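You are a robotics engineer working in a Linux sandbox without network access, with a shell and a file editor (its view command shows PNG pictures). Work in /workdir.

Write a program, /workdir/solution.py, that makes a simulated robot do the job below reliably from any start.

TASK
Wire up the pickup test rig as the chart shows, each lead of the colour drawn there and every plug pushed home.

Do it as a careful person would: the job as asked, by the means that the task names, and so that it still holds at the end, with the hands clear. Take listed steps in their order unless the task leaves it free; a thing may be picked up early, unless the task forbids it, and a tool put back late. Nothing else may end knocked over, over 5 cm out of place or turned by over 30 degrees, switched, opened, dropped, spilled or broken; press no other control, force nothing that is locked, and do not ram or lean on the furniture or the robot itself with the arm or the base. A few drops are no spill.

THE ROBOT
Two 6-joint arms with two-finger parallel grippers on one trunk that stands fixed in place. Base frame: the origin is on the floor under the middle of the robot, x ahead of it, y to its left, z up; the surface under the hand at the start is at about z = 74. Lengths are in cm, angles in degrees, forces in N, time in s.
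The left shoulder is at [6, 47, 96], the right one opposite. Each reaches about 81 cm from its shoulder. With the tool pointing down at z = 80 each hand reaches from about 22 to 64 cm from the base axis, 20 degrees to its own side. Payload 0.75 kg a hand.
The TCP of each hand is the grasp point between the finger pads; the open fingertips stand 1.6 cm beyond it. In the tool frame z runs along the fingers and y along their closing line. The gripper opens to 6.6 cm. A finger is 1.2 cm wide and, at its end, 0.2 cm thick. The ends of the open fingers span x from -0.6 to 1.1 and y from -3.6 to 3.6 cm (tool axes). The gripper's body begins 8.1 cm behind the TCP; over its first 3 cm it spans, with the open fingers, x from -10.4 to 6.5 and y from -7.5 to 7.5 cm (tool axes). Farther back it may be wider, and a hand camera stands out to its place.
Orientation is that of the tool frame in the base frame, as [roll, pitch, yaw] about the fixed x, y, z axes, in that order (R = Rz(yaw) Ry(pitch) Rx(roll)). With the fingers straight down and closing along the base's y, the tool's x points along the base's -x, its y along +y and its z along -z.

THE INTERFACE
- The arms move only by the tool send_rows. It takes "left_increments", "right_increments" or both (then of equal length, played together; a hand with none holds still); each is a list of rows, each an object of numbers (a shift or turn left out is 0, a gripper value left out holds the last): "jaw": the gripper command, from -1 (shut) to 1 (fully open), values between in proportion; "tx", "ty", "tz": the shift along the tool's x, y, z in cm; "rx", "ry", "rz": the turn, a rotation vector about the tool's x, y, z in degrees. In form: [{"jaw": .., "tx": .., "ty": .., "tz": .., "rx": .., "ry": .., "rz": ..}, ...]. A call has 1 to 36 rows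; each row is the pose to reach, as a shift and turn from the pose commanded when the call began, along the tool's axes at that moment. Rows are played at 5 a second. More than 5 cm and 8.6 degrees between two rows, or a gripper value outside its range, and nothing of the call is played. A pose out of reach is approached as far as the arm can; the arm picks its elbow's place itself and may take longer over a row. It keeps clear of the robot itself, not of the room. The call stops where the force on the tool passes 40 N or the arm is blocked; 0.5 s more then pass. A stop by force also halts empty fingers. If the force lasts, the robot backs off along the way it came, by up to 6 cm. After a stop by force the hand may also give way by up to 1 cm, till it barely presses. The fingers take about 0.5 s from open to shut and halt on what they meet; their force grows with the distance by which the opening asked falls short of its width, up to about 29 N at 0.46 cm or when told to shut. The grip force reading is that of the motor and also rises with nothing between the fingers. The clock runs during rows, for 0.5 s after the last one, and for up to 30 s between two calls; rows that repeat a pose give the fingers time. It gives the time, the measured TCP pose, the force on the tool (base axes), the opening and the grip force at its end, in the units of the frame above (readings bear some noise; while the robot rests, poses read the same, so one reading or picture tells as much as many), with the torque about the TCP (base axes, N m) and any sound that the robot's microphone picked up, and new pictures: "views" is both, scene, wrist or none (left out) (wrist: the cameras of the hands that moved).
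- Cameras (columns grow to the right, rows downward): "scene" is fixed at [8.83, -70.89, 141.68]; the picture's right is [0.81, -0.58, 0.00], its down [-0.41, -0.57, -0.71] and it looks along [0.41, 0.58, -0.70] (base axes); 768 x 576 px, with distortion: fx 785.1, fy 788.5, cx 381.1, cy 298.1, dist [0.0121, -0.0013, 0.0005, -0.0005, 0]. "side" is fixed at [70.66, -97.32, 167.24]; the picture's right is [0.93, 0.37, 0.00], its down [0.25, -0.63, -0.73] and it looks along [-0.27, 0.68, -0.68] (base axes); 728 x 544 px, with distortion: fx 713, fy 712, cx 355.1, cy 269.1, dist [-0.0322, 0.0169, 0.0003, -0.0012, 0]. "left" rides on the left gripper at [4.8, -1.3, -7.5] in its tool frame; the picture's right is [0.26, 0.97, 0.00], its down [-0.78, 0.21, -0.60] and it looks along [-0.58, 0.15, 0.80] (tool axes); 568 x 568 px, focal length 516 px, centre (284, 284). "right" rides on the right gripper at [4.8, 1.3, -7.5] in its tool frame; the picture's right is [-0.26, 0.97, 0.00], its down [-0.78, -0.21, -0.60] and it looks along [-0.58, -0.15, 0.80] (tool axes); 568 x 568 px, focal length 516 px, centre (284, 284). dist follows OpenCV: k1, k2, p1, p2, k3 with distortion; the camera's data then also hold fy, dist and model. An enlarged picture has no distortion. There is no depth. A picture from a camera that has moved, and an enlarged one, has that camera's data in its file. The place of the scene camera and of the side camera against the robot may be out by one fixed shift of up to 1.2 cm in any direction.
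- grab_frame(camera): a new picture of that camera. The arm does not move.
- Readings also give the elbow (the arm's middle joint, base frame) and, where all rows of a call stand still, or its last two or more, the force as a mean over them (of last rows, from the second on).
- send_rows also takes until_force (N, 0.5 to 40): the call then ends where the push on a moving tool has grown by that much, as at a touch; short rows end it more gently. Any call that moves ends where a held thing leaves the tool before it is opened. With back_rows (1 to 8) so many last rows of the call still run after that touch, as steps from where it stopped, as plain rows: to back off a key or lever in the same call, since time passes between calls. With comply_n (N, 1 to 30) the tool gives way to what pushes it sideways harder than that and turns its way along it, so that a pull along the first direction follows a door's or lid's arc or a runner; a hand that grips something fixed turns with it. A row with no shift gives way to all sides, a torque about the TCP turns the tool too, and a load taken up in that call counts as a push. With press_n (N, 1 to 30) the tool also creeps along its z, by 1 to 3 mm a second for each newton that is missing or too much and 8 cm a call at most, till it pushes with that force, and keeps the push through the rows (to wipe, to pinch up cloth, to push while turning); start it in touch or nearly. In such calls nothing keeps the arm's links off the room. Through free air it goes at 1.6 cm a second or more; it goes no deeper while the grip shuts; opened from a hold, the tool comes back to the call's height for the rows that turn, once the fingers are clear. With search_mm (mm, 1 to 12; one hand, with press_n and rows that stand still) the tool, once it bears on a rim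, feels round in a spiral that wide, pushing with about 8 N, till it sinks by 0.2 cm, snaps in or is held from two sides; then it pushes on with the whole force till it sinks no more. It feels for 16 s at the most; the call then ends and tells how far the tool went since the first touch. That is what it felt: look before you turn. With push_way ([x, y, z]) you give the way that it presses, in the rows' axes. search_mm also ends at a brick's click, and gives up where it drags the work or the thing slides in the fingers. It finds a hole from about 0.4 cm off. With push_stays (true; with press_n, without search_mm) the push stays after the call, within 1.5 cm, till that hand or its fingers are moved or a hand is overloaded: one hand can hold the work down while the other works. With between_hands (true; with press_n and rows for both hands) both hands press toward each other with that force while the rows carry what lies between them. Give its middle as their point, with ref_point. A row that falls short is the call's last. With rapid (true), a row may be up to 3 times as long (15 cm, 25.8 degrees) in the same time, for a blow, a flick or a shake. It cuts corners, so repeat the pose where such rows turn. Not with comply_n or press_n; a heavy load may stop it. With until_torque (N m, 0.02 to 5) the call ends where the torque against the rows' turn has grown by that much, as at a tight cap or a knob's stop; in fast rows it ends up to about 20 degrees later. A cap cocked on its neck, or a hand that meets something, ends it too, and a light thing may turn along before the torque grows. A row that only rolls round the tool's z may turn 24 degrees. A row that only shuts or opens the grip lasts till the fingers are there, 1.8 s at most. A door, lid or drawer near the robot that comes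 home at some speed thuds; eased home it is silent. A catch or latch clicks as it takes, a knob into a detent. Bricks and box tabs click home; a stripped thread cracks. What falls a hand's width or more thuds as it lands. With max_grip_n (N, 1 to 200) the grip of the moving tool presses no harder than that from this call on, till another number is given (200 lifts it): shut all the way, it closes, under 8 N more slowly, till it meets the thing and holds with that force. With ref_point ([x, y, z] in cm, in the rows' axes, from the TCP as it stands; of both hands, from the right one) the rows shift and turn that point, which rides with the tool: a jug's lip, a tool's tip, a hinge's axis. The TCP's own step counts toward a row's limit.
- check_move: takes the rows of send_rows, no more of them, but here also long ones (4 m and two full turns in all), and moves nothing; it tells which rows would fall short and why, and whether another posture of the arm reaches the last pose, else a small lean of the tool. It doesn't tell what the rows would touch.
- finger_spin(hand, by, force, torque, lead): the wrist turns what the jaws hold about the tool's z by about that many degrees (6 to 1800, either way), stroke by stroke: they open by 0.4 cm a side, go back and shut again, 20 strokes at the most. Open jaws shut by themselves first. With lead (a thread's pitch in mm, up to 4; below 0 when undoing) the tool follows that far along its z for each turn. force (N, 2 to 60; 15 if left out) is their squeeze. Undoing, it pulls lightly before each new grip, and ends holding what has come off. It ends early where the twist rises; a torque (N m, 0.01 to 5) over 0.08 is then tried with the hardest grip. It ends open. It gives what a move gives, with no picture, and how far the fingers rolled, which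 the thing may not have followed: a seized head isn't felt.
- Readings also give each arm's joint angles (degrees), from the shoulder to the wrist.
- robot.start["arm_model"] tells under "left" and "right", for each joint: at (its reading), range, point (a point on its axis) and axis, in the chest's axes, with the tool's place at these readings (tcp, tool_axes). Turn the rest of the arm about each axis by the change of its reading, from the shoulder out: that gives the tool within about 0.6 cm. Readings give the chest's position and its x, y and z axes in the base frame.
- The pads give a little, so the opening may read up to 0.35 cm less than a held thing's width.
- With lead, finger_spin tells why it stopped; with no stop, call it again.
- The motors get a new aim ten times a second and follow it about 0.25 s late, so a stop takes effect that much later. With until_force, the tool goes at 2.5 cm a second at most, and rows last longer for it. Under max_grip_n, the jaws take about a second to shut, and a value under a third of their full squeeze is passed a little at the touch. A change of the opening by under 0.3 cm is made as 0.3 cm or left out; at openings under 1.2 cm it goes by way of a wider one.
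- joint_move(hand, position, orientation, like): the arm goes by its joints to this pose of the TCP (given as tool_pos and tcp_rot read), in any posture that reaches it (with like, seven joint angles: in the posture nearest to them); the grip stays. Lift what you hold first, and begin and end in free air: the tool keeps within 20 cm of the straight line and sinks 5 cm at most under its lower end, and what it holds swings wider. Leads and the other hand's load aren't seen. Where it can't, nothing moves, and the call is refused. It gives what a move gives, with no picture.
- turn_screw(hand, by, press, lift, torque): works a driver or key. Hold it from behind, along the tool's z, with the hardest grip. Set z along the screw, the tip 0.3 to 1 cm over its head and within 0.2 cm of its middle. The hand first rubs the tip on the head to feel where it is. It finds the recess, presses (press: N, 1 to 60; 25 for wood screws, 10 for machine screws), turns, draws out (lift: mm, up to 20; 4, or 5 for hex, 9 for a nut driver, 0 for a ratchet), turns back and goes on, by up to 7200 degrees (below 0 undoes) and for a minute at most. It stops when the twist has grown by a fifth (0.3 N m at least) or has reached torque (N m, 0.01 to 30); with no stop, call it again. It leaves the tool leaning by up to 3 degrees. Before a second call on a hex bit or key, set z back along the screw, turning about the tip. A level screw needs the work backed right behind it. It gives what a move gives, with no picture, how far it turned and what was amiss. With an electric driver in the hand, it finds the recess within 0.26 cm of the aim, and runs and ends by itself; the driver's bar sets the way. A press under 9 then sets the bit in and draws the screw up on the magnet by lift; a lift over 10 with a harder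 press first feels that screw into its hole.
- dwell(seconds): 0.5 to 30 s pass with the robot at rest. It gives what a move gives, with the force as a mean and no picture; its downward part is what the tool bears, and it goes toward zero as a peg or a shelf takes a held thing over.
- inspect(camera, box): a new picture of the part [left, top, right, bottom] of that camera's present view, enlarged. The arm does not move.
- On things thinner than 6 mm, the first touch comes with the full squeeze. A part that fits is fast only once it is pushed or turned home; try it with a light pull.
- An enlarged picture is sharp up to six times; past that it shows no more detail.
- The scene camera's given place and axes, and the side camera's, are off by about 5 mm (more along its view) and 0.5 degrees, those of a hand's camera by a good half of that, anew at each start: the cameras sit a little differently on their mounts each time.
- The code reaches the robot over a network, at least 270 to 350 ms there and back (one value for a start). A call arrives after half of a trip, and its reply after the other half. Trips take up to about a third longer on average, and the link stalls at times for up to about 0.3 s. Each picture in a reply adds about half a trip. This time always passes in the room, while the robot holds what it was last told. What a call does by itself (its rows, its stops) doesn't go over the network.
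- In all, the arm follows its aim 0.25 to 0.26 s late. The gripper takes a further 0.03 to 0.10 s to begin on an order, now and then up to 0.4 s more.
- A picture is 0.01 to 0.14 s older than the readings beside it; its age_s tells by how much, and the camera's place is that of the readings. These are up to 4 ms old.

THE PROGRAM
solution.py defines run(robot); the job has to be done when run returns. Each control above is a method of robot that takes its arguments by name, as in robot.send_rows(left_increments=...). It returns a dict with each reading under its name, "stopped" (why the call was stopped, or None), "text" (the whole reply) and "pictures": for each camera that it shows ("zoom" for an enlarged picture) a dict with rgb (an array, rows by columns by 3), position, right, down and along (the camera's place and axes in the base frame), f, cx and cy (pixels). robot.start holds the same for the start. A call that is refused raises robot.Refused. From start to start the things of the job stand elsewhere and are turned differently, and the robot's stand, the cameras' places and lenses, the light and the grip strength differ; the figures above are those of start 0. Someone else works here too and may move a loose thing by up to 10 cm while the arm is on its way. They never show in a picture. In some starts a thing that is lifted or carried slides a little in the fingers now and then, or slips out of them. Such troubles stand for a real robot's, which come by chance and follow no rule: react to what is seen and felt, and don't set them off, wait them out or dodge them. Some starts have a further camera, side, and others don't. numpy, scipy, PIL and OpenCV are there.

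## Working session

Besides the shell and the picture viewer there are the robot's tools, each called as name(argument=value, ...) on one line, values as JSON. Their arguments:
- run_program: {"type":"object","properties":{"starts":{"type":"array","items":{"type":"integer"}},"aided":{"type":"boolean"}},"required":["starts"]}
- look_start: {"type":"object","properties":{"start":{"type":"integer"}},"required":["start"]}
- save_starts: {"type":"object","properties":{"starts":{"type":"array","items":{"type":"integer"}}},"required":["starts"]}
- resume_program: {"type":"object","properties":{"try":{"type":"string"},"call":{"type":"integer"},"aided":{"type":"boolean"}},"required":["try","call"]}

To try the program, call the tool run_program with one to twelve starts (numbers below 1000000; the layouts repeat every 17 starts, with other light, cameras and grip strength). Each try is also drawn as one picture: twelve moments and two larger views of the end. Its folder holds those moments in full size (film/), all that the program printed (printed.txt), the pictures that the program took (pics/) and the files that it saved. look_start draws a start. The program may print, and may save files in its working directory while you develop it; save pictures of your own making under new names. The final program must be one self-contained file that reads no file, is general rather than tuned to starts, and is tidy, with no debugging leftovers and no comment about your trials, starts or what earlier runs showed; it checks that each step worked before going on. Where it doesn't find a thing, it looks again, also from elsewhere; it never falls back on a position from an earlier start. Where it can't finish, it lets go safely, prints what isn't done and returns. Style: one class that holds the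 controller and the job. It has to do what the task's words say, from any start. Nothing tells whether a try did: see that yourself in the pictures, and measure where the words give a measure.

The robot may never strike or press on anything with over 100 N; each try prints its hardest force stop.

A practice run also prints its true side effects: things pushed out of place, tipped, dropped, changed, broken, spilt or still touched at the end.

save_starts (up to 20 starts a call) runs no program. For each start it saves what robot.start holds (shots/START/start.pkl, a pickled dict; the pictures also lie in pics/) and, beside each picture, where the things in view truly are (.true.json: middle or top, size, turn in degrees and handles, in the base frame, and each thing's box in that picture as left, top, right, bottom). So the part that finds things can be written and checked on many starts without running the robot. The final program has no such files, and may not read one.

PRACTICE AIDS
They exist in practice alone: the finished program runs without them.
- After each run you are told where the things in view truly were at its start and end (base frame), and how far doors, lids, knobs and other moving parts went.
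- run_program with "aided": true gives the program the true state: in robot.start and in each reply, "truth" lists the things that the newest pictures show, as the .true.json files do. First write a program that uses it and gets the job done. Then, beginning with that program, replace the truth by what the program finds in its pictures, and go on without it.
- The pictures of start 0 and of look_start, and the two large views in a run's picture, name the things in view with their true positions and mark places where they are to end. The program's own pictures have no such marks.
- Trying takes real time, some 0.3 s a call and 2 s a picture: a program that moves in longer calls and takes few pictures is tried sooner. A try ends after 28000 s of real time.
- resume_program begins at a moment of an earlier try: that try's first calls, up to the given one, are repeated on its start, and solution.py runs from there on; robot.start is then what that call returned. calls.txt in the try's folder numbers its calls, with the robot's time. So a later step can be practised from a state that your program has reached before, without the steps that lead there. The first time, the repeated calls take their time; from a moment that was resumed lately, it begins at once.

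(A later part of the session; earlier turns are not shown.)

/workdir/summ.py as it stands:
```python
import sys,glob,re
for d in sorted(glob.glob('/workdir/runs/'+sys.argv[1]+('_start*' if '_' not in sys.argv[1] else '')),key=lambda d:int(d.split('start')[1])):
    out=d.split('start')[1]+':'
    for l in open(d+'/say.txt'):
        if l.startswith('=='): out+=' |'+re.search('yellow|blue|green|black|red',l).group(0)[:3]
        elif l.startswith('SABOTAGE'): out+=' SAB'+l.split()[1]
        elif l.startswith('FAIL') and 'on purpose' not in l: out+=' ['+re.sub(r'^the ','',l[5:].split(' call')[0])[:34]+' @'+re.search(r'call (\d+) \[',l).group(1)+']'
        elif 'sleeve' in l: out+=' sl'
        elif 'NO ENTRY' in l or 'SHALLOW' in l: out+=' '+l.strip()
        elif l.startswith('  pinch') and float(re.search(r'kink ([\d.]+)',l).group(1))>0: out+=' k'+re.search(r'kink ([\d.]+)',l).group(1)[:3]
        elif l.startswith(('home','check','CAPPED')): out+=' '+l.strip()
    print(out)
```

run_program(starts=[2,19,36,53,3,6,1,4,7,5,8,14], aided=true)

```text
start 2: the program ran to its end; ended at 452 s after 155 calls; force stops 0; side effects: none; picture: runs/039_start2/film.png
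truly, at the start (base frame, cm): blue lead middle [68.8, 31.9, 74.3]; blue plug middle [71.7, 22.8, 74.6], turned 141.0 degrees; blue plug middle [67.7, 22.4, 74.6], turned 52.0 degrees; yellow lead middle [55.7, 32.6, 74.3]; yellow plug middle [56.8, 22.6, 74.6], turned 35.0 degrees; yellow plug middle [52.3, 24.2, 74.6], turned 132.0 degrees; red lead middle [48.3, 30.3, 74.3]; red plug middle [49.7, 21.4, 74.6], turned 144.0 degrees; red plug middle [45.6, 21.1, 74.6], turned 31.0 degrees; black lead middle [34.4, 31.6, 74.3]; black plug middle [37.0, 22.3, 74.6], turned 142.0 degrees; black plug middle [33.0, 22.1, 74.6], turned 123.0 degrees; green lead middle [61.6, -37.1, 74.3]; green plug middle [62.3, -27.6, 74.6], turned 56.0 degrees; green plug middle [58.4, -28.2, 74.6], turned 144.0 degrees; black lead middle [50.8, -34.9, 74.3]
truly, at the end (base frame, cm): blue lead middle [68.8, 31.9, 74.3]; blue plug middle [71.7, 22.8, 74.6], turned 141.0 degrees; blue plug middle [67.7, 22.4, 74.6], turned 52.0 degrees; yellow lead middle [54.6, 1.8, 83.0]; yellow plug middle [61.7, -1.5, 79.3], turned -23.0 degrees; yellow plug middle [51.1, -2.7, 79.3], turned -105.0 degrees; red lead middle [48.3, 30.3, 74.3]; red plug middle [49.7, 21.3, 74.6], turned 138.0 degrees; red plug middle [45.6, 21.1, 74.6], turned 35.0 degrees; black lead middle [34.4, 31.6, 74.3]; black plug middle [37.0, 22.3, 74.6], turned 142.0 degrees; black plug middle [33.0, 22.1, 74.6], turned 123.0 degrees; green lead middle [61.6, -37.1, 74.3]; green plug middle [62.3, -27.6, 74.6], turned 56.0 degrees; green plug middle [58.4, -28.2, 74.6], turned 144.0 degrees; black lead middle [50.8, -34.9, 74.3]
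yellow lead: no plug hangs there

start 19: the program ran to its end; ended at 401 s after 151 calls; force stops 0; side effects: none; picture: runs/039_start19/film.png
truly, at the start (base frame, cm): blue lead middle [68.8, 31.9, 74.3]; blue plug middle [71.7, 22.8, 74.6], turned 141.0 degrees; blue plug middle [67.7, 22.4, 74.6], turned 52.0 degrees; yellow lead middle [55.7, 32.6, 74.3]; yellow plug middle [56.8, 22.6, 74.6], turned 35.0 degrees; yellow plug middle [52.3, 24.2, 74.6], turned 132.0 degrees; red lead middle [48.3, 30.3, 74.3]; red plug middle [49.7, 21.4, 74.6], turned 144.0 degrees; red plug middle [45.6, 21.1, 74.6], turned 31.0 degrees; black lead middle [34.4, 31.6, 74.3]; black plug middle [37.0, 22.3, 74.6], turned 142.0 degrees; black plug middle [33.0, 22.1, 74.6], turned 123.0 degrees; green lead middle [61.6, -37.1, 74.3]; green plug middle [62.3, -27.6, 74.6], turned 56.0 degrees; green plug middle [58.4, -28.2, 74.6], turned 144.0 degrees; black lead middle [50.8, -34.9, 74.3]
truly, at the end (base frame, cm): blue lead middle [68.8, 31.9, 74.3]; blue plug middle [71.7, 22.8, 74.6], turned 141.0 degrees; blue plug middle [67.7, 22.4, 74.6], turned 52.0 degrees; yellow lead middle [55.8, -3.9, 83.2]; yellow plug middle [61.7, -1.5, 79.3], turned -20.0 degrees; yellow plug middle [51.1, -2.7, 79.3], turned 165.0 degrees; red lead middle [48.3, 30.3, 74.3]; red plug middle [49.7, 21.4, 74.6], turned 145.0 degrees; red plug middle [45.6, 21.1, 74.6], turned 35.0 degrees; black lead middle [34.4, 31.6, 74.3]; black plug middle [37.0, 22.3, 74.6], turned 142.0 degrees; black plug middle [33.0, 22.1, 74.6], turned 123.0 degrees; green lead middle [61.6, -37.1, 74.3]; green plug middle [62.3, -27.6, 74.6], turned 56.0 degrees; green plug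 middle [58.4, -28.2, 74.6], turned 144.0 degrees; black lead middle [50.8, -34.9, 74.3]

start 36: the program ran to its end; ended at 367 s after 137 calls; force stops 0; side effects: none; picture: runs/039_start36/film.png
truly, at the start (base frame, cm): blue lead middle [68.8, 31.9, 74.3]; blue plug middle [71.7, 22.8, 74.6], turned 141.0 degrees; blue plug middle [67.7, 22.4, 74.6], turned 52.0 degrees; yellow lead middle [55.7, 32.6, 74.3]; yellow plug middle [56.8, 22.6, 74.6], turned 35.0 degrees; yellow plug middle [52.3, 24.2, 74.6], turned 132.0 degrees; red lead middle [48.3, 30.3, 74.3]; red plug middle [49.7, 21.4, 74.6], turned 144.0 degrees; red plug middle [45.6, 21.1, 74.6], turned 31.0 degrees; black lead middle [34.4, 31.6, 74.3]; black plug middle [37.0, 22.3, 74.6], turned 142.0 degrees; black plug middle [33.0, 22.1, 74.6], turned 123.0 degrees; green lead middle [61.6, -37.1, 74.3]; green plug middle [62.3, -27.6, 74.6], turned 56.0 degrees; green plug middle [58.4, -28.2, 74.6], turned 144.0 degrees; black lead middle [50.8, -34.9, 74.3]
truly, at the end (base frame, cm): blue lead middle [68.8, 31.9, 74.3]; blue plug middle [71.7, 22.8, 74.6], turned 141.0 degrees; blue plug middle [67.7, 22.4, 74.6], turned 52.0 degrees; yellow lead middle [56.2, 2.3, 83.7]; yellow plug middle [61.7, -1.5, 79.3], turned -24.0 degrees; yellow plug middle [51.1, -2.7, 79.3], turned 169.0 degrees; red lead middle [48.3, 30.3, 74.3]; red plug middle [49.7, 21.4, 74.6], turned 141.0 degrees; red plug middle [45.6, 21.1, 74.6], turned 36.0 degrees; black lead middle [34.4, 31.6, 74.3]; black plug middle [37.0, 22.3, 74.6], turned 142.0 degrees; black plug middle [33.0, 22.1, 74.6], turned 123.0 degrees; green lead middle [61.6, -37.1, 74.3]; green plug middle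 [62.3, -27.6, 74.6], turned 56.0 degrees; green plug middle [58.4, -28.2, 74.6], turned 144.0 degrees; black lead middle [50.8, -34.9, 74.3]

start 53: the program ran to its end; ended at 546 s after 230 calls; force stops 0; side effects: tr middle lead a is still touched; picture: runs/039_start53/film.png
truly, at the start (base frame, cm): blue lead middle [68.8, 31.9, 74.3]; blue plug middle [71.6, 22.8, 74.6], turned 141.0 degrees; blue plug middle [67.7, 22.4, 74.6], turned 52.0 degrees; yellow lead middle [55.7, 32.7, 74.3]; yellow plug middle [56.8, 22.7, 74.6], turned 35.0 degrees; yellow plug middle [52.3, 24.2, 74.6], turned 132.0 degrees; red lead middle [48.3, 30.3, 74.3]; red plug middle [49.7, 21.4, 74.6], turned 144.0 degrees; red plug middle [45.6, 21.1, 74.6], turned 31.0 degrees; black lead middle [34.4, 31.6, 74.3]; black plug middle [36.9, 22.4, 74.6], turned 142.0 degrees; black plug middle [33.0, 22.1, 74.6], turned 123.0 degrees; green lead middle [61.7, -37.1, 74.3]; green plug middle [62.3, -27.6, 74.6], turned 56.0 degrees; green plug middle [58.4, -28.2, 74.6], turned 144.0 degrees; black lead middle [50.8, -34.9, 74.3]
truly, at the end (base frame, cm): blue lead middle [68.8, 31.9, 74.3]; blue plug middle [71.6, 22.8, 74.6], turned 141.0 degrees; blue plug middle [67.7, 22.4, 74.6], turned 52.0 degrees; yellow lead middle [56.0, 4.2, 80.6]; yellow plug middle [61.6, -1.5, 79.4], turned -21.0 degrees; yellow plug middle [55.4, 6.3, 79.1], turned -18.0 degrees; red lead middle [48.3, 30.3, 74.3]; red plug middle [49.7, 21.4, 74.6], turned 137.0 degrees; red plug middle [45.6, 21.1, 74.6], turned 32.0 degrees; black lead middle [34.4, 31.6, 74.3]; black plug middle [36.9, 22.4, 74.6], turned 142.0 degrees; black plug middle [33.0, 22.1, 74.6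], turned 123.0 degrees; green lead middle [61.7, -37.1, 74.3]; green plug middle [62.3, -27.6, 74.6], turned 56.0 degrees; green plug middle [58.4, -28.2, 74.6], turned 144.0 degrees; black lead middle [50.8, -34.9, 74.3]
yellow lead: the right hand does not have the plug
yellow lead: the right hand does not reach that far
yellow lead: the right hand does not reach that far
yellow lead: the right hand does not reach that far
yellow lead: the plug is stuck

start 3: the program ran to its end; ended at 337 s after 112 calls; force stops 0; side effects: tr middle lead a is still touched; tr middle lead is still touched; picture: runs/039_start3/film.png
truly, at the start (base frame, cm): blue lead middle [58.0, 44.0, 74.3]; blue plug middle [59.9, 34.7, 74.6], turned 135.0 degrees; blue plug middle [55.9, 34.7, 74.6], turned 46.0 degrees; yellow lead middle [50.4, 47.4, 74.3]; yellow plug middle [52.2, 38.1, 74.6], turned 112.0 degrees; yellow plug middle [48.2, 38.1, 74.6], turned 131.0 degrees; red lead middle [44.7, 44.2, 74.3]; red plug middle [44.2, 34.9, 74.6], turned 125.0 degrees; red plug middle [40.3, 36.0, 74.6], turned 121.0 degrees; black lead middle [35.3, 49.2, 74.3]; black plug middle [35.1, 39.7, 74.6], turned 125.0 degrees; black plug middle [31.2, 40.6, 74.6], turned 106.0 degrees; green lead middle [53.3, -20.3, 74.5]; green plug middle [58.6, -12.5, 74.6], turned -35.0 degrees; green plug middle [55.0, -10.9, 74.6], turned -30.0 degrees; black lead middle [52.5, -17.9, 74.4]
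truly, at the end (base frame, cm): blue lead middle [58.0, 44.0, 74.3]; blue plug middle [59.9, 34.7, 74.6], turned 135.0 degrees; blue plug middle [55.9, 34.7, 74.6], turned 46.0 degrees; yellow lead middle [43.4, 6.9, 115.8]; yellow plug middle [38.8, 4.9, 121.0], turned -71.0 degrees; yellow plug middle [43.2, 7.6, 104.6], turned 25.0 degrees; red lead middle [44.7, 43.5, 74.3]; red plug middle [43.8, 34.0, 74.6], turned 136.0 degrees; red plug middle [40.2, 35.8, 74.6], turned 138.0 degrees; black lead middle [35.3, 49.2, 74.3]; black plug middle [35.1, 39.7, 74.6], turned 125.0 degrees; black plug middle [31.2, 40.6, 74.6], turned 106.0 degrees; green lead middle [53.3, -20.3, 74.5]; green plug middle [58.6, -12.5, 74.6], turned -35.0 degrees; green plug middle [55.0, -10.9, 74.6], turned -30.0 degrees; black lead middle [52.5, -17.9, 74.4]
yellow lead: the right hand does not reach middle pickup
yellow lead: the right hand does not reach middle pickup
yellow lead: the right hand does not reach middle pickup
yellow lead: the right hand does not reach that far
yellow lead: the right hand does not reach that far

start 6: the program ran to its end; ended at 401 s after 140 calls; force stops 0; side effects: tr middle lead a is still touched; picture: runs/039_start6/film.png
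truly, at the start (base frame, cm): blue lead middle [56.2, 42.2, 74.4]; blue plug middle [61.8, 34.6, 74.6], turned 34.0 degrees; blue plug middle [58.4, 32.8, 74.6], turned -14.0 degrees; yellow lead middle [51.8, 41.4, 74.4]; yellow plug middle [53.5, 32.1, 74.6], turned 30.0 degrees; yellow plug middle [49.5, 32.2, 74.6], turned 164.0 degrees; red lead middle [46.2, 39.9, 74.3]; red plug middle [45.6, 30.5, 74.6], turned 141.0 degrees; red plug middle [41.8, 31.8, 74.6], turned 136.0 degrees; black lead middle [30.7, 41.4, 74.3]; black plug middle [33.1, 32.2, 74.6], turned 141.0 degrees; black plug middle [29.1, 32.0, 74.6], turned 122.0 degrees; green lead middle [63.9, -24.5, 74.3]; green plug middle [61.1, -15.4, 74.6], turned 77.0 degrees; green plug middle [57.6, -17.4, 74.6], turned 165.0 degrees; black lead middle [51.1, -26.7, 74.3]
truly, at the end (base frame, cm): blue lead middle [52.2, 37.0, 74.5]; blue plug middle [61.7, 34.7, 74.6], turned 81.0 degrees; blue plug middle [60.2, 33.6, 74.6], turned 97.0 degrees; yellow lead middle [35.8, -3.7, 115.0]; yellow plug middle [38.8, -5.3, 121.4], turned 84.0 degrees; yellow plug middle [35.1, -5.1, 101.9], turned 154.0 degrees; red lead middle [46.2, 39.9, 74.3]; red plug middle [45.6, 30.5, 74.6], turned 133.0 degrees; red plug middle [41.8, 31.8, 74.6], turned 130.0 degrees; black lead middle [30.7, 41.4, 74.3]; black plug middle [33.1, 32.2, 74.6], turned 141.0 degrees; black plug middle [29.1, 32.0, 74.6], turned 122.0 degrees; green lead middle [63.9, -24.5, 74.3]; green plug middle [61.1, -15.4, 74.6], turned 77.0 degrees; green plug middle [57.6, -17.4, 74.6], turned 165.0 degrees; black lead middle [51.1, -26.7, 74.3]
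yellow lead: the right hand does not reach middle pickup
yellow lead: the right hand does not reach middle pickup
yellow lead: the right hand does not reach middle pickup
yellow lead: no plug hangs there
yellow lead: no plug hangs there

start 1: the program ran to its end; ended at 589 s after 247 calls; force stops 0; side effects: none; picture: runs/039_start1/film.png
truly, at the start (base frame, cm): blue lead middle [57.3, 31.0, 74.3]; blue plug middle [56.3, 21.5, 74.6], turned 118.0 degrees; blue plug middle [52.5, 22.7, 74.6], turned 29.0 degrees; yellow lead middle [43.5, 31.1, 74.3]; yellow plug middle [47.7, 22.5, 74.6], turned 104.0 degrees; yellow plug middle [43.9, 21.6, 74.6], turned 75.0 degrees; red lead middle [40.2, 35.1, 74.4]; red plug middle [40.1, 26.0, 74.6], turned -171.0 degrees; red plug middle [36.0, 26.6, 74.6], turned 161.0 degrees; black lead middle [26.1, 33.8, 74.3]; black plug middle [27.6, 24.3, 74.6], turned 135.0 degrees; black plug middle [23.6, 24.5, 74.6], turned 117.0 degrees; green lead middle [52.3, -34.1, 74.3]; green plug middle [53.3, -24.6, 74.6], turned 54.0 degrees; green plug middle [49.3, -25.0, 74.6], turned 141.0 degrees; black lead middle [39.6, -37.0, 74.3]
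truly, at the end (base frame, cm): blue lead middle [46.8, 5.1, 87.9]; blue plug middle [41.1, 2.1, 79.3], turned 92.0 degrees; blue plug middle [51.7, 9.5, 79.3], turned -168.0 degrees; yellow lead middle [43.5, 31.1, 74.3]; yellow plug middle [47.7, 22.5, 74.6], turned 104.0 degrees; yellow plug middle [43.9, 21.6, 74.6], turned 75.0 degrees; red lead middle [40.2, 35.1, 74.4]; red plug middle [40.1, 26.0, 74.6], turned -171.0 degrees; red plug middle [36.0, 26.6, 74.6], turned 161.0 degrees; black lead middle [26.1, 33.8, 74.3]; black plug middle [27.6, 24.3, 74.6], turned 135.0 degrees; black plug middle [23.6, 24.5, 74.6], turned 117.0 degrees; green lead middle [52.3, -34.1, 74.3]; green plug middle [53.3, -24.6, 74.6], turned 54.0 degrees; green plug middle [49.3, -25.0, 74.6], turned 141.0 degrees; black lead middle [39.6, -37.0, 74.3]
blue lead: the plug does not go into neck pickup

start 4: the program ran to its end; ended at 410 s after 160 calls; force stops 0; side effects: none; picture: runs/039_start4/film.png
truly, at the start (base frame, cm): blue lead middle [54.0, 39.6, 74.3]; blue plug middle [55.3, 30.2, 74.6], turned 132.0 degrees; blue plug middle [51.3, 30.5, 74.6], turned 43.0 degrees; yellow lead middle [44.7, 37.1, 74.3]; yellow plug middle [47.8, 28.1, 74.6], turned 121.0 degrees; yellow plug middle [43.8, 27.6, 74.6], turned 130.0 degrees; red lead middle [35.0, 34.1, 74.3]; red plug middle [38.1, 25.3, 74.6], turned 148.0 degrees; red plug middle [34.1, 24.8, 74.6], turned 143.0 degrees; black lead middle [24.2, 33.9, 74.3]; black plug middle [27.6, 24.9, 74.6], turned 147.0 degrees; black plug middle [23.7, 24.3, 74.6], turned 128.0 degrees; green lead middle [52.7, -28.3, 74.3]; green plug middle [52.7, -18.8, 74.6], turned 60.0 degrees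; green plug middle [48.8, -19.6, 74.6], turned 147.0 degrees; black lead middle [46.7, -28.6, 74.3]
truly, at the end (base frame, cm): blue lead middle [54.0, 39.6, 74.3]; blue plug middle [55.3, 30.2, 74.6], turned 132.0 degrees; blue plug middle [51.3, 30.5, 74.6], turned 43.0 degrees; yellow lead middle [44.7, 37.1, 74.3]; yellow plug middle [47.8, 28.1, 74.6], turned 121.0 degrees; yellow plug middle [43.8, 27.6, 74.6], turned 130.0 degrees; red lead middle [35.0, 34.1, 74.3]; red plug middle [38.1, 25.3, 74.6], turned 148.0 degrees; red plug middle [34.1, 24.8, 74.6], turned 143.0 degrees; black lead middle [24.2, 33.9, 74.3]; black plug middle [27.6, 24.9, 74.6], turned 147.0 degrees; black plug middle [23.7, 24.3, 74.6], turned 128.0 degrees; green lead middle [52.7, -28.3, 74.3]; green plug middle [52.7, -18.8, 74.6], turned 60.0 degrees; green plug middle [48.8, -19.6, 74.6], turned 147.0 degrees; black lead middle [27.9, -4.3, 85.6]

start 7: the program ran to its end; ended at 394 s after 155 calls; force stops 0; side effects: none; picture: runs/039_start7/film.png
truly, at the start (base frame, cm): blue lead middle [67.1, 43.4, 74.3]; blue plug middle [70.0, 34.3, 74.6], turned 142.0 degrees; blue plug middle [66.1, 33.9, 74.6], turned 53.0 degrees; yellow lead middle [54.4, 39.9, 74.3]; yellow plug middle [58.9, 31.5, 74.6], turned 150.0 degrees; yellow plug middle [55.0, 30.3, 74.6], turned 156.0 degrees; red lead middle [51.8, 42.2, 74.5]; red plug middle [50.7, 32.9, 74.6], turned -174.0 degrees; red plug middle [47.0, 34.4, 74.6], turned 159.0 degrees; black lead middle [35.5, 44.9, 74.3]; black plug middle [41.4, 37.4, 74.6], turned 164.0 degrees; black plug middle [37.8, 35.6, 74.6], turned 145.0 degrees; green lead middle [68.1, -22.8, 74.3];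 green plug middle [67.9, -13.3, 74.6], turned 61.0 degrees; green plug middle [64.1, -14.2, 74.6], turned 148.0 degrees; black lead middle [61.4, -23.9, 74.3]
truly, at the end (base frame, cm): blue lead middle [67.1, 43.4, 74.3]; blue plug middle [70.0, 34.3, 74.6], turned 142.0 degrees; blue plug middle [66.1, 33.9, 74.6], turned 53.0 degrees; yellow lead middle [54.4, 39.9, 74.3]; yellow plug middle [58.9, 31.5, 74.6], turned 150.0 degrees; yellow plug middle [55.0, 30.3, 74.6], turned 155.0 degrees; red lead middle [44.8, 20.5, 87.9]; red plug middle [51.1, 21.0, 79.6], turned 20.0 degrees; red plug middle [40.3, 21.8, 79.5], turned -73.0 degrees; black lead middle [35.5, 44.9, 74.3]; black plug middle [41.4, 37.4, 74.6], turned 164.0 degrees; black plug middle [37.8, 35.6, 74.6], turned 145.0 degrees; green lead middle [68.1, -22.8, 74.3]; green plug middle [67.9, -13.3, 74.6], turned 61.0 degrees; green plug middle [64.1, -14.2, 74.6], turned 148.0 degrees; black lead middle [61.4, -23.9, 74.3]

start 5: the program ran to its end; ended at 330 s after 129 calls; force stops 0; side effects: none; picture: runs/039_start5/film.png
truly, at the start (base frame, cm): blue lead middle [66.2, 35.0, 74.3]; blue plug middle [66.1, 25.5, 74.6], turned 123.0 degrees; blue plug middle [62.2, 26.4, 74.6], turned 34.0 degrees; yellow lead middle [56.1, 29.5, 74.3]; yellow plug middle [58.6, 20.3, 74.6], turned 121.0 degrees; yellow plug middle [54.6, 20.0, 74.6], turned 128.0 degrees; red lead middle [50.2, 33.9, 74.3]; red plug middle [49.6, 24.6, 74.6], turned 124.0 degrees; red plug middle [45.7, 25.8, 74.6], turned 120.0 degrees; black lead middle [37.7, 34.6, 74.3]; black plug middle [41.5, 25.8, 74.6], turned 149.0 degrees; black plug middle [37.5, 25.1, 74.6], turned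 130.0 degrees; green lead middle [60.8, -36.4, 74.3]; green plug middle [63.2, -27.1, 74.6], turned 45.0 degrees; green plug middle [59.2, -27.0, 74.6], turned 133.0 degrees; black lead middle [48.4, -33.6, 74.3]
truly, at the end (base frame, cm): blue lead middle [66.2, 35.0, 74.3]; blue plug middle [66.1, 25.5, 74.6], turned 123.0 degrees; blue plug middle [62.2, 26.4, 74.6], turned 34.0 degrees; yellow lead middle [56.1, 29.5, 74.3]; yellow plug middle [58.6, 20.3, 74.6], turned 121.0 degrees; yellow plug middle [54.6, 20.0, 74.6], turned 128.0 degrees; red lead middle [50.2, 33.9, 74.3]; red plug middle [49.6, 24.6, 74.6], turned 124.0 degrees; red plug middle [45.7, 25.8, 74.6], turned 120.0 degrees; black lead middle [37.7, 34.6, 74.3]; black plug middle [41.5, 25.8, 74.6], turned 149.0 degrees; black plug middle [37.5, 25.1, 74.6], turned 130.0 degrees; green lead middle [60.8, -36.4, 74.3]; green plug middle [63.2, -27.1, 74.6], turned 45.0 degrees; green plug middle [59.2, -27.0, 74.6], turned 133.0 degrees; black lead middle [48.4, -33.6, 74.3]

start 8: the program ran to its end; ended at 712 s after 228 calls; force stops 0; side effects: none; picture: runs/039_start8/film.png
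truly, at the start (base frame, cm): blue lead middle [56.1, 32.7, 74.3]; blue plug middle [56.0, 23.2, 74.6], turned 123.0 degrees; blue plug middle [52.1, 24.0, 74.6], turned 34.0 degrees; yellow lead middle [45.4, 34.1, 74.3]; yellow plug middle [47.1, 24.7, 74.6], turned 112.0 degrees; yellow plug middle [43.1, 24.8, 74.6], turned 121.0 degrees; red lead middle [36.0, 30.4, 74.3]; red plug middle [38.8, 21.6, 74.6], turned 145.0 degrees; red plug middle [34.8, 21.2, 74.6], turned 141.0 degrees; black lead middle [25.4, 33.2, 74.3]; black plug middle [28.8, 24.3, 74.6], turned 147.0 degrees; black plug middle [24.9, 23.7, 74.6], turned 128.0 degrees; green lead middle [58.6, -32.2, 74.3]; green plug middle [55.0, -23.4, 74.6], turned 82.0 degrees; green plug middle [51.7, -25.6, 74.6], turned 170.0 degrees; black lead middle [45.3, -33.5, 74.3]
truly, at the end (base frame, cm): blue lead middle [56.1, 32.7, 74.3]; blue plug middle [56.0, 23.2, 74.6], turned 123.0 degrees; blue plug middle [52.1, 24.0, 74.6], turned 34.0 degrees; yellow lead middle [45.4, 34.1, 74.3]; yellow plug middle [47.1, 24.7, 74.6], turned 112.0 degrees; yellow plug middle [43.1, 24.8, 74.6], turned 121.0 degrees; red lead middle [35.5, 12.8, 87.7]; red plug middle [30.3, 11.8, 79.6], turned 96.0 degrees; red plug middle [41.1, 10.9, 79.6], turned -171.0 degrees; black lead middle [25.4, 33.2, 74.3]; black plug middle [28.8, 24.3, 74.6], turned 147.0 degrees; black plug middle [24.9, 23.7, 74.6], turned 128.0 degrees; green lead middle [58.6, -32.2, 74.3]; green plug middle [55.0, -23.4, 74.6], turned 82.0 degrees; green plug middle [51.7, -25.6, 74.6], turned 170.0 degrees; black lead middle [45.3, -33.5, 74.3]
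red lead: no loose plug is within reach
red lead: no loose plug is within reach
red lead: no loose plug is within reach

start 14: the program ran to its end; ended at 660 s after 257 calls; force stops 0; side effects: none; picture: runs/039_start14/film.png
truly, at the start (base frame, cm): blue lead middle [59.1, 29.5, 74.3]; blue plug middle [58.8, 20.0, 74.6], turned 122.0 degrees; blue plug middle [54.9, 20.9, 74.6], turned 33.0 degrees; yellow lead middle [44.6, 33.9, 74.3]; yellow plug middle [46.7, 24.6, 74.6], turned 115.0 degrees; yellow plug middle [42.7, 24.5, 74.6], turned 124.0 degrees; red lead middle [34.6, 34.7, 74.4]; red plug middle [38.8, 26.0, 74.6], turned 26.0 degrees; red plug middle [34.9, 26.0, 74.6], turned 36.0 degrees; black lead middle [30.0, 34.4, 74.4]; black plug middle [31.3, 25.4, 74.6], turned -104.0 degrees; black plug middle [27.6, 24.8, 74.6], turned 153.0 degrees; green lead middle [51.4, -38.6, 74.3]; green plug middle [53.8, -29.4, 74.6], turned 46.0 degrees; green plug middle [49.8, -29.3, 74.6], turned 133.0 degrees; black lead middle [35.4, -33.2, 74.3]
truly, at the end (base frame, cm): blue lead middle [59.1, 29.5, 74.3]; blue plug middle [58.8, 20.0, 74.6], turned 122.0 degrees; blue plug middle [54.9, 20.9, 74.6], turned 33.0 degrees; yellow lead middle [44.6, 33.9, 74.3]; yellow plug middle [46.7, 24.6, 74.6], turned 115.0 degrees; yellow plug middle [42.7, 24.5, 74.6], turned 124.0 degrees; red lead middle [34.6, 34.7, 74.4]; red plug middle [38.8, 26.0, 74.6], turned 26.0 degrees; red plug middle [34.9, 26.0, 74.6], turned 36.0 degrees; black lead middle [30.0, 34.4, 74.4]; black plug middle [31.3, 25.4, 74.6], turned -104.0 degrees; black plug middle [27.6, 24.8, 74.6], turned 153.0 degrees; green lead middle [51.4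, -38.6, 74.3]; green plug middle [53.8, -29.4, 74.6], turned 46.0 degrees; green plug middle [49.8, -29.3, 74.6], turned 133.0 degrees; black lead middle [29.5, -8.7, 84.6]
black lead: the plug does not go into tone in
```

```bash
cd /workdir; python3 summ.py 039; grep -v "learn\|TEXT\|press\|try " runs/039_start53/say.txt | cut -c1-220 | tail -n +6 | head -90
```

```text
1: |blu SHALLOW SHALLOW SHALLOW [plug does not go into neck pickup @152] home 14 588.8
2: |yel k1.0 [no plug hangs there @102] home 14 451.6
3: |yel k1.0 [right hand does not reach middle p @61] [right hand does not reach middle p @63] [right hand does not reach middle p @65] [right hand does not reach that far @100] [right hand does not reach that far @111] CAPPED home 0 336.0
4: |bla SHALLOW home 14 410.1
5: |bla home 14 329.6
6: |yel k1.0 [right hand does not reach middle p @63] [right hand does not reach middle p @65] [right hand does not reach middle p @67] [no plug hangs there @127] [no plug hangs there @139] CAPPED home 0 399.3
7: |red sl home 14 393.6
8: |red [no loose plug is within reach @46] [no loose plug is within reach @74] [no loose plug is within reach @101] home 14 711.4
14: |bla NO ENTRY SHALLOW SHALLOW [plug does not go into tone in @142] sl sl home 14 660.1
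19: |yel k1.0 sl home 14 401.0
36: |yel k1.0 home 14 367.1
53: |yel k1.0 sl sl sl sl [right hand does not have the plug @134] [right hand does not reach that far @155] [right hand does not reach that far @180] [right hand does not reach that far @205] [plug is stuck @229] CAPPED home 0 545.2
rig [51.78 -1.13] [-0.13 0.22]
== namespace(colour='yellow', sockets=('middle pickup', 'selector middle'), side='left', worker='right', helper='left', carried=False, askew=False, tried=[]) t 79.4
 step yellow [] [] None None call 24 t 79.4
  table views [17, 18, 19]
  found [([53.03, 24.77, 74.6 ], [-0.11, -0.99, 0. ], 0.67), ([57.5, 23.24, 74.6 ], [-0.04, -1., 0. ], 0.65)]
  option -2.3 [53.03 24.77 74.6 ] left
  pick view 20 [([-0.05, 0.08, 0. ], 0.63)]
  pick view 21 [([0., 0.02, 0. ], 0.64)]
  closed 1.08 opening 3.4 at [0.28 0.05 -0.21] tilt 50.07
 step yellow [] [] None plug call 36 t 112.4
  hanging [22, 23] [([0.05, -2.96, -1.05], [-0.04, -0.09, -1. ], 0.76)]
  hanging [24, 25] [([0., 0., 0.], [-0.04, -0.07, -1. ], 0.75)]
  take -20 1.12 26
 step yellow [] [] plug plug call 46 t 148.9
  shot 1
 step yellow [] [] plug None call 52 t 159.2
  hanging [27, 28] [([-2.72, 3.58, 1.39], [-0.53, -0.61, -0.59], 0.73)]
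  hanging [29, 30] [([-0.02, 0.01, 0. ], [-0.51, -0.63, -0.59], 0.74)]
  pinch [47.24 0.72 107.12] kink 1.0 azimuth -50 [1.19 0.62 5.73]
 step yellow [] [] plug cord call 62 t 193.2
  approach middle pickup 69.12 50.94
  carried [-0.14 0.15 0.12] [[-0.7, -0.6, 1.6], [-2.2, 1.1, 1.9]]
  in hand 35 [0.25 0. 1.05] was [0.32 -0. 1.11] tilt 48.11 50.17 0.66
  ref 36 stroke err [-0.11 0.01 -0. ] hole [-0.07 0.04 -0. ] seen [-0.11 -0. 0. ]
   shift 0 37
   shift 0 38
   shift 2 39
  corner 1.26
  sleeve 3.55 0.64 40
  sleeve 3.55 0.44 41
  sleeve 3.19 1.04 42
  sleeve 3.65 0.52 43
 step yellow ['middle pickup'] [] None cord call 118 t 303.0
  hanging [45, 46] [([-0.27, -2.62, -0.42], [0.1, -0.82, -0.57], 0.71)]
  hanging [48, 49] [([-0.59, -1.71, 0.13], [-0.16, -0.42, -0.89], 0.72), ([-0.73, -1.9, 1.05], [-0.6, -0.78, -0.15], 0.5), ([-1.32, -2.27, 0.27], [0.53, 0.15, -0.83], 0.49)]
  take 0 0.0 50
FAIL the right hand does not have the plug call 134 [0.16, 0.0]
  shot 2
 step yellow ['middle pickup'] [] None cord call 142 t 352.0
  hanging [53, 54] [([-0.93, -0.75, -0.67], [-0.26, -0.71, -0.65], 0.72), ([-1.17, -1.45, -0.15], [-0.28, -0.82, -0.5 ], 0.71), ([-1.6, -2.55, 0.4 ], [-0.06, -0.09, -0.99], 0.67), ([-0.72, 0.06, -1.42], [-0.15, -0.64, -0
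  hanging [56, 57] []
  hanging [58, 59] [([-4.92, 2.88, -3.54], [-0.25, -0.75, -0.61], 0.71), ([-5.61, 1.11, -2.51], [-0., 0.08, -1. ], 0.64), ([-4.65, 3.84, -4.45], [-0.12, -0.6, -0.79], 0.63), ([-4.26, 4.93, -5.59], [-0.27, -0.72, -0.64], 
  hanging [60, 61] [([-0.15, -0.26, 0.24], [-0.28, -0.71, -0.65], 0.72), ([-0.73, -1.86, 1.08], [-0.03, -0.02, -1. ], 0.64), ([0.18, 0.92, -0.87], [-0.18, -0.81, -0.56], 0.64), ([0.75, 2.37, -2.3 ], [-0.25, -0.64, -0.73]
FAIL the right hand does not reach that far call 155 [0.16, 3.6]
  shot 3
 step yellow ['middle pickup'] [] None cord call 163 t 397.4
  hanging [64, 65] []
  hanging [66, 67] [([-5.1, 2.47, -3. ], [-0.28, -0.74, -0.61], 0.72), ([-5.73, 0.87, -2.17], [-0.27, -0.69, -0.67], 0.59), ([-4.53, 4.25, -5.07], [-0.38, -0.88, -0.29], 0.58), ([-3.33, 6.55, -4.74], [-0.01, -0.54, -0.84
  hanging [68, 69] [([0., -0.06, 0.09], [-0.28, -0.72, -0.63], 0.71), ([-0.6, -1.5, 0.75], [-0.02, 0.04, -1. ], 0.65), ([0.48, 1.32, -1.72], [-0.34, -0.92, -0.19], 0.59), ([1.08, 3.57, -3.24], [-0.17, -0.97, -0.15], 0.57
  hanging [71, 72] []
  hanging [73, 74] [([-5.13, 2.67, -3.09], [-0.28, -0.68, -0.67], 0.72), ([-5.53, 1.56, -2.12], [-0.33, -0.8, -0.5 ], 0.66), ([-4.71, 4.12, -4.44], [0.08, 0.01, -1. ], 0.61), ([-4.37, 5.49, -5.72], [-0.19, -0.93, -0.32],
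  hanging [75, 76] [([0., 0., 0.], [-0.29, -0.7, -0.66], 0.72), ([-0.3, -0.79, 0.33], [-0.09, -0.15, -0.98], 0.71), ([0.56, 1.74, -1.95], [-0.33, -0.88, -0.33], 0.58), ([1.01, 3.57, -2.97], [-0.16, -0.85, -0.5 ], 0.56), 
FAIL the right hand does not reach that far call 180 [0.16, 3.6]
  shot 4
 step yellow ['middle pickup'] [] None cord call 188 t 453.5
  hanging [79, 80] []
  hanging [81, 82] [([-5.22, 2.15, -2.63], [-0.33, -0.84, -0.43], 0.72), ([-5.61, 1.21, -2.31], [-0.04, -0.04, -1. ], 0.69), ([-4.46, 4.39, -5.02], [-0.34, -0.87, -0.35], 0.59), ([-5.84, 0.56, -1.73], [-0.33, -0.88, -0.3
  hanging [83, 84] [([0.11, 0.31, -0.26], [-0.31, -0.76, -0.56], 0.72), ([-0.15, -0.39, 0.27], [-0.35, -0.86, -0.37], 0.71), ([0.6, 2.01, -1.74], [-0.17, -0.6, -0.78], 0.62), ([0.85, 2.5, -2.59], [-0.34, -0.86, -0.38], 0
  hanging [86, 87] []
  hanging [88, 89] [([-5.02, 2.61, -2.97], [-0.27, -0.65, -0.71], 0.73), ([-4.38, 4.72, -4.66], [-0.17, -0.79, -0.58], 0.62), ([-3.97, 5.67, -5.66], [0.02, -0.59, -0.81], 0.57), ([-5.89, 0.09, -1.41], [-0.29, -0.9, -0.33
  hanging [90, 91] [([-0.08, -0.22, 0.25], [-0.33, -0.78, -0.53], 0.72), ([-0.51, -1.32, 0.64], [-0.04, -0.04, -1. ], 0.67), ([0.36, 1.06, -0.9 ], [-0.15, -0.61, -0.78], 0.64), ([0.66, 1.98, -1.63], [0.07, -0.09, -0.99],
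FAIL the right hand does not reach that far call 205 [0.16, 3.6]
  shot 5
  shot 6
 step yellow ['middle pickup'] [] None None call 223 t 530.2
  approach middle pickup 69.12 50.94
FAIL the plug is stuck call 229 [2.96, 1.08]
  shot 7
CAPPED
home 0 545.2
```

```bash
cd /workdir; grep -v "learn\|TEXT\|press\|try " runs/039_start2/say.txt | cut -c1-220 | tail -n +6 | head -40; cat m.py
```

```text
rig [51.77 -1.19] [0.01 0.07]
== namespace(colour='yellow', sockets=('middle pickup', 'selector middle'), side='left', worker='right', helper='left', carried=False, askew=False, tried=[]) t 84.6
 step yellow [] [] None None call 24 t 84.6
  table views [17, 18, 19]
  found [([53.07, 24.73, 74.6 ], [-0.11, -0.99, 0. ], 0.65), ([57.54, 23.24, 74.6 ], [-0.02, -1., 0. ], 0.61)]
  option -2.0 [53.07 24.73 74.6 ] left
  pick view 20 [([-0.03, 0.08, 0. ], 0.62)]
  pick view 21 [([0., 0.02, 0. ], 0.63)]
  closed 1.09 opening 3.4 at [0.59 0.01 -0.21] tilt 49.86
 step yellow [] [] None plug call 36 t 118.2
  hanging [22, 23] [([0.07, -3.1, -0.93], [-0.03, -0.08, -1. ], 0.75)]
  hanging [24, 25] [([0.02, -0., 0. ], [-0.01, -0.05, -1. ], 0.73)]
  take -20 1.09 26
 step yellow [] [] plug plug call 49 t 159.6
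  shot 1
 step yellow [] [] plug None call 55 t 170.5
  hanging [27, 28] [([-2.67, 3.69, 1.19], [-0.5, -0.59, -0.63], 0.74)]
  hanging [29, 30] [([-0.02, 0.03, 0. ], [-0.51, -0.58, -0.63], 0.74), ([-0.28, 1.16, 0.13], [-0.72, 0.58, -0.39], 0.47)]
  pinch [47.33 0.94 106.91] kink 1.0 azimuth -50 [1.24 0.72 5.72]
 step yellow [] [] plug cord call 66 t 206.7
  approach middle pickup 64.09 50.60
  carried [0.14 -0.04 0.44] [[0.6, -0.1, 2.2], [-1.2, 0.4, 2.3]]
  in hand 35 [0.26 -0.01 1.07] was [0.26 -0. 1.08] tilt 50.95 50.10 0.64
  ref 36 stroke err [0.21 0.03 0.04] hole [-0.07 -0.03 0.04] seen [-0.16 -0.08 0. ]
   shift 1 37
   shift 2 38
   shift 2 39
  corner 0.50
 step yellow ['middle pickup'] [] None cord call 89 t 258.6
  hanging [41, 42] [([4.03, -1.03, 1.23], [-0.24, -0.96, -0.16], 0.6), ([2.27, -1.39, 1.38], [-0.95, -0.28, 0.15], 0.59), ([2.27, -2.74, 1.19], [-0.68, -0.73, 0.07], 0.54), ([1.38, -2.55, 1.32], [-0.51, -0.85, -0.07], 0.
  hanging [44, 45] []
  hanging [46, 47] []
  hanging [48, 49] []
FAIL no plug hangs there call 102 [0.2, 6.59]
  shot 2
 step yellow ['middle pickup'] [] None cord call 108 t 323.0
  hanging [52, 53] []
  hanging [54, 55] []
  hanging [56, 57] [([-0.47, 4.05, -9.86], [0.04, -0.08, -1. ], 0.7)]
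  hanging [58, 59] [([0.09, 0.16, -0.06], [0.04, -0.07, -1. ], 0.73), ([0.37, 0.89, -0.75], [0.18, 0.59, -0.79], 0.46)]
import sys,cv2,glob,numpy as np
# usage: m.py cols size RUN s5 v115 ... [RUN2 ...]
cols,size=int(sys.argv[1]),int(sys.argv[2]); ims=[]
for a in sys.argv[3:]:
    if '_' in a: run=a.replace('_','_start'); continue
    r=a[1:].split('-')
    for n in range(int(r[0]),int(r[-1])+1):
        f=f"/workdir/runs/{run}/{'shots' if a[0]=='s' else 'views'}/{n:03d}.png"; im=cv2.imread(f)
        if im is None: continue
        ims.append(cv2.putText(cv2.resize(im,(size,size),interpolation=cv2.INTER_AREA),f"{run.split('start')[1]}:{a[0]}{n}",(4,18),0,.6,(0,255,255),2))
while len(ims)%cols: ims.append(ims[0]*0)
cv2.imwrite('/workdir/view/a.png',np.vstack([np.hstack(ims[i:i+cols]) for i in range(0,len(ims),cols)]))
```

```bash
cd /workdir; python3 m.py 4 400 039_53 s1-3 v29-30 v45-46 v48-50 039_2 s1-2 v41-42 v44-45
```

```text
(no output)
```

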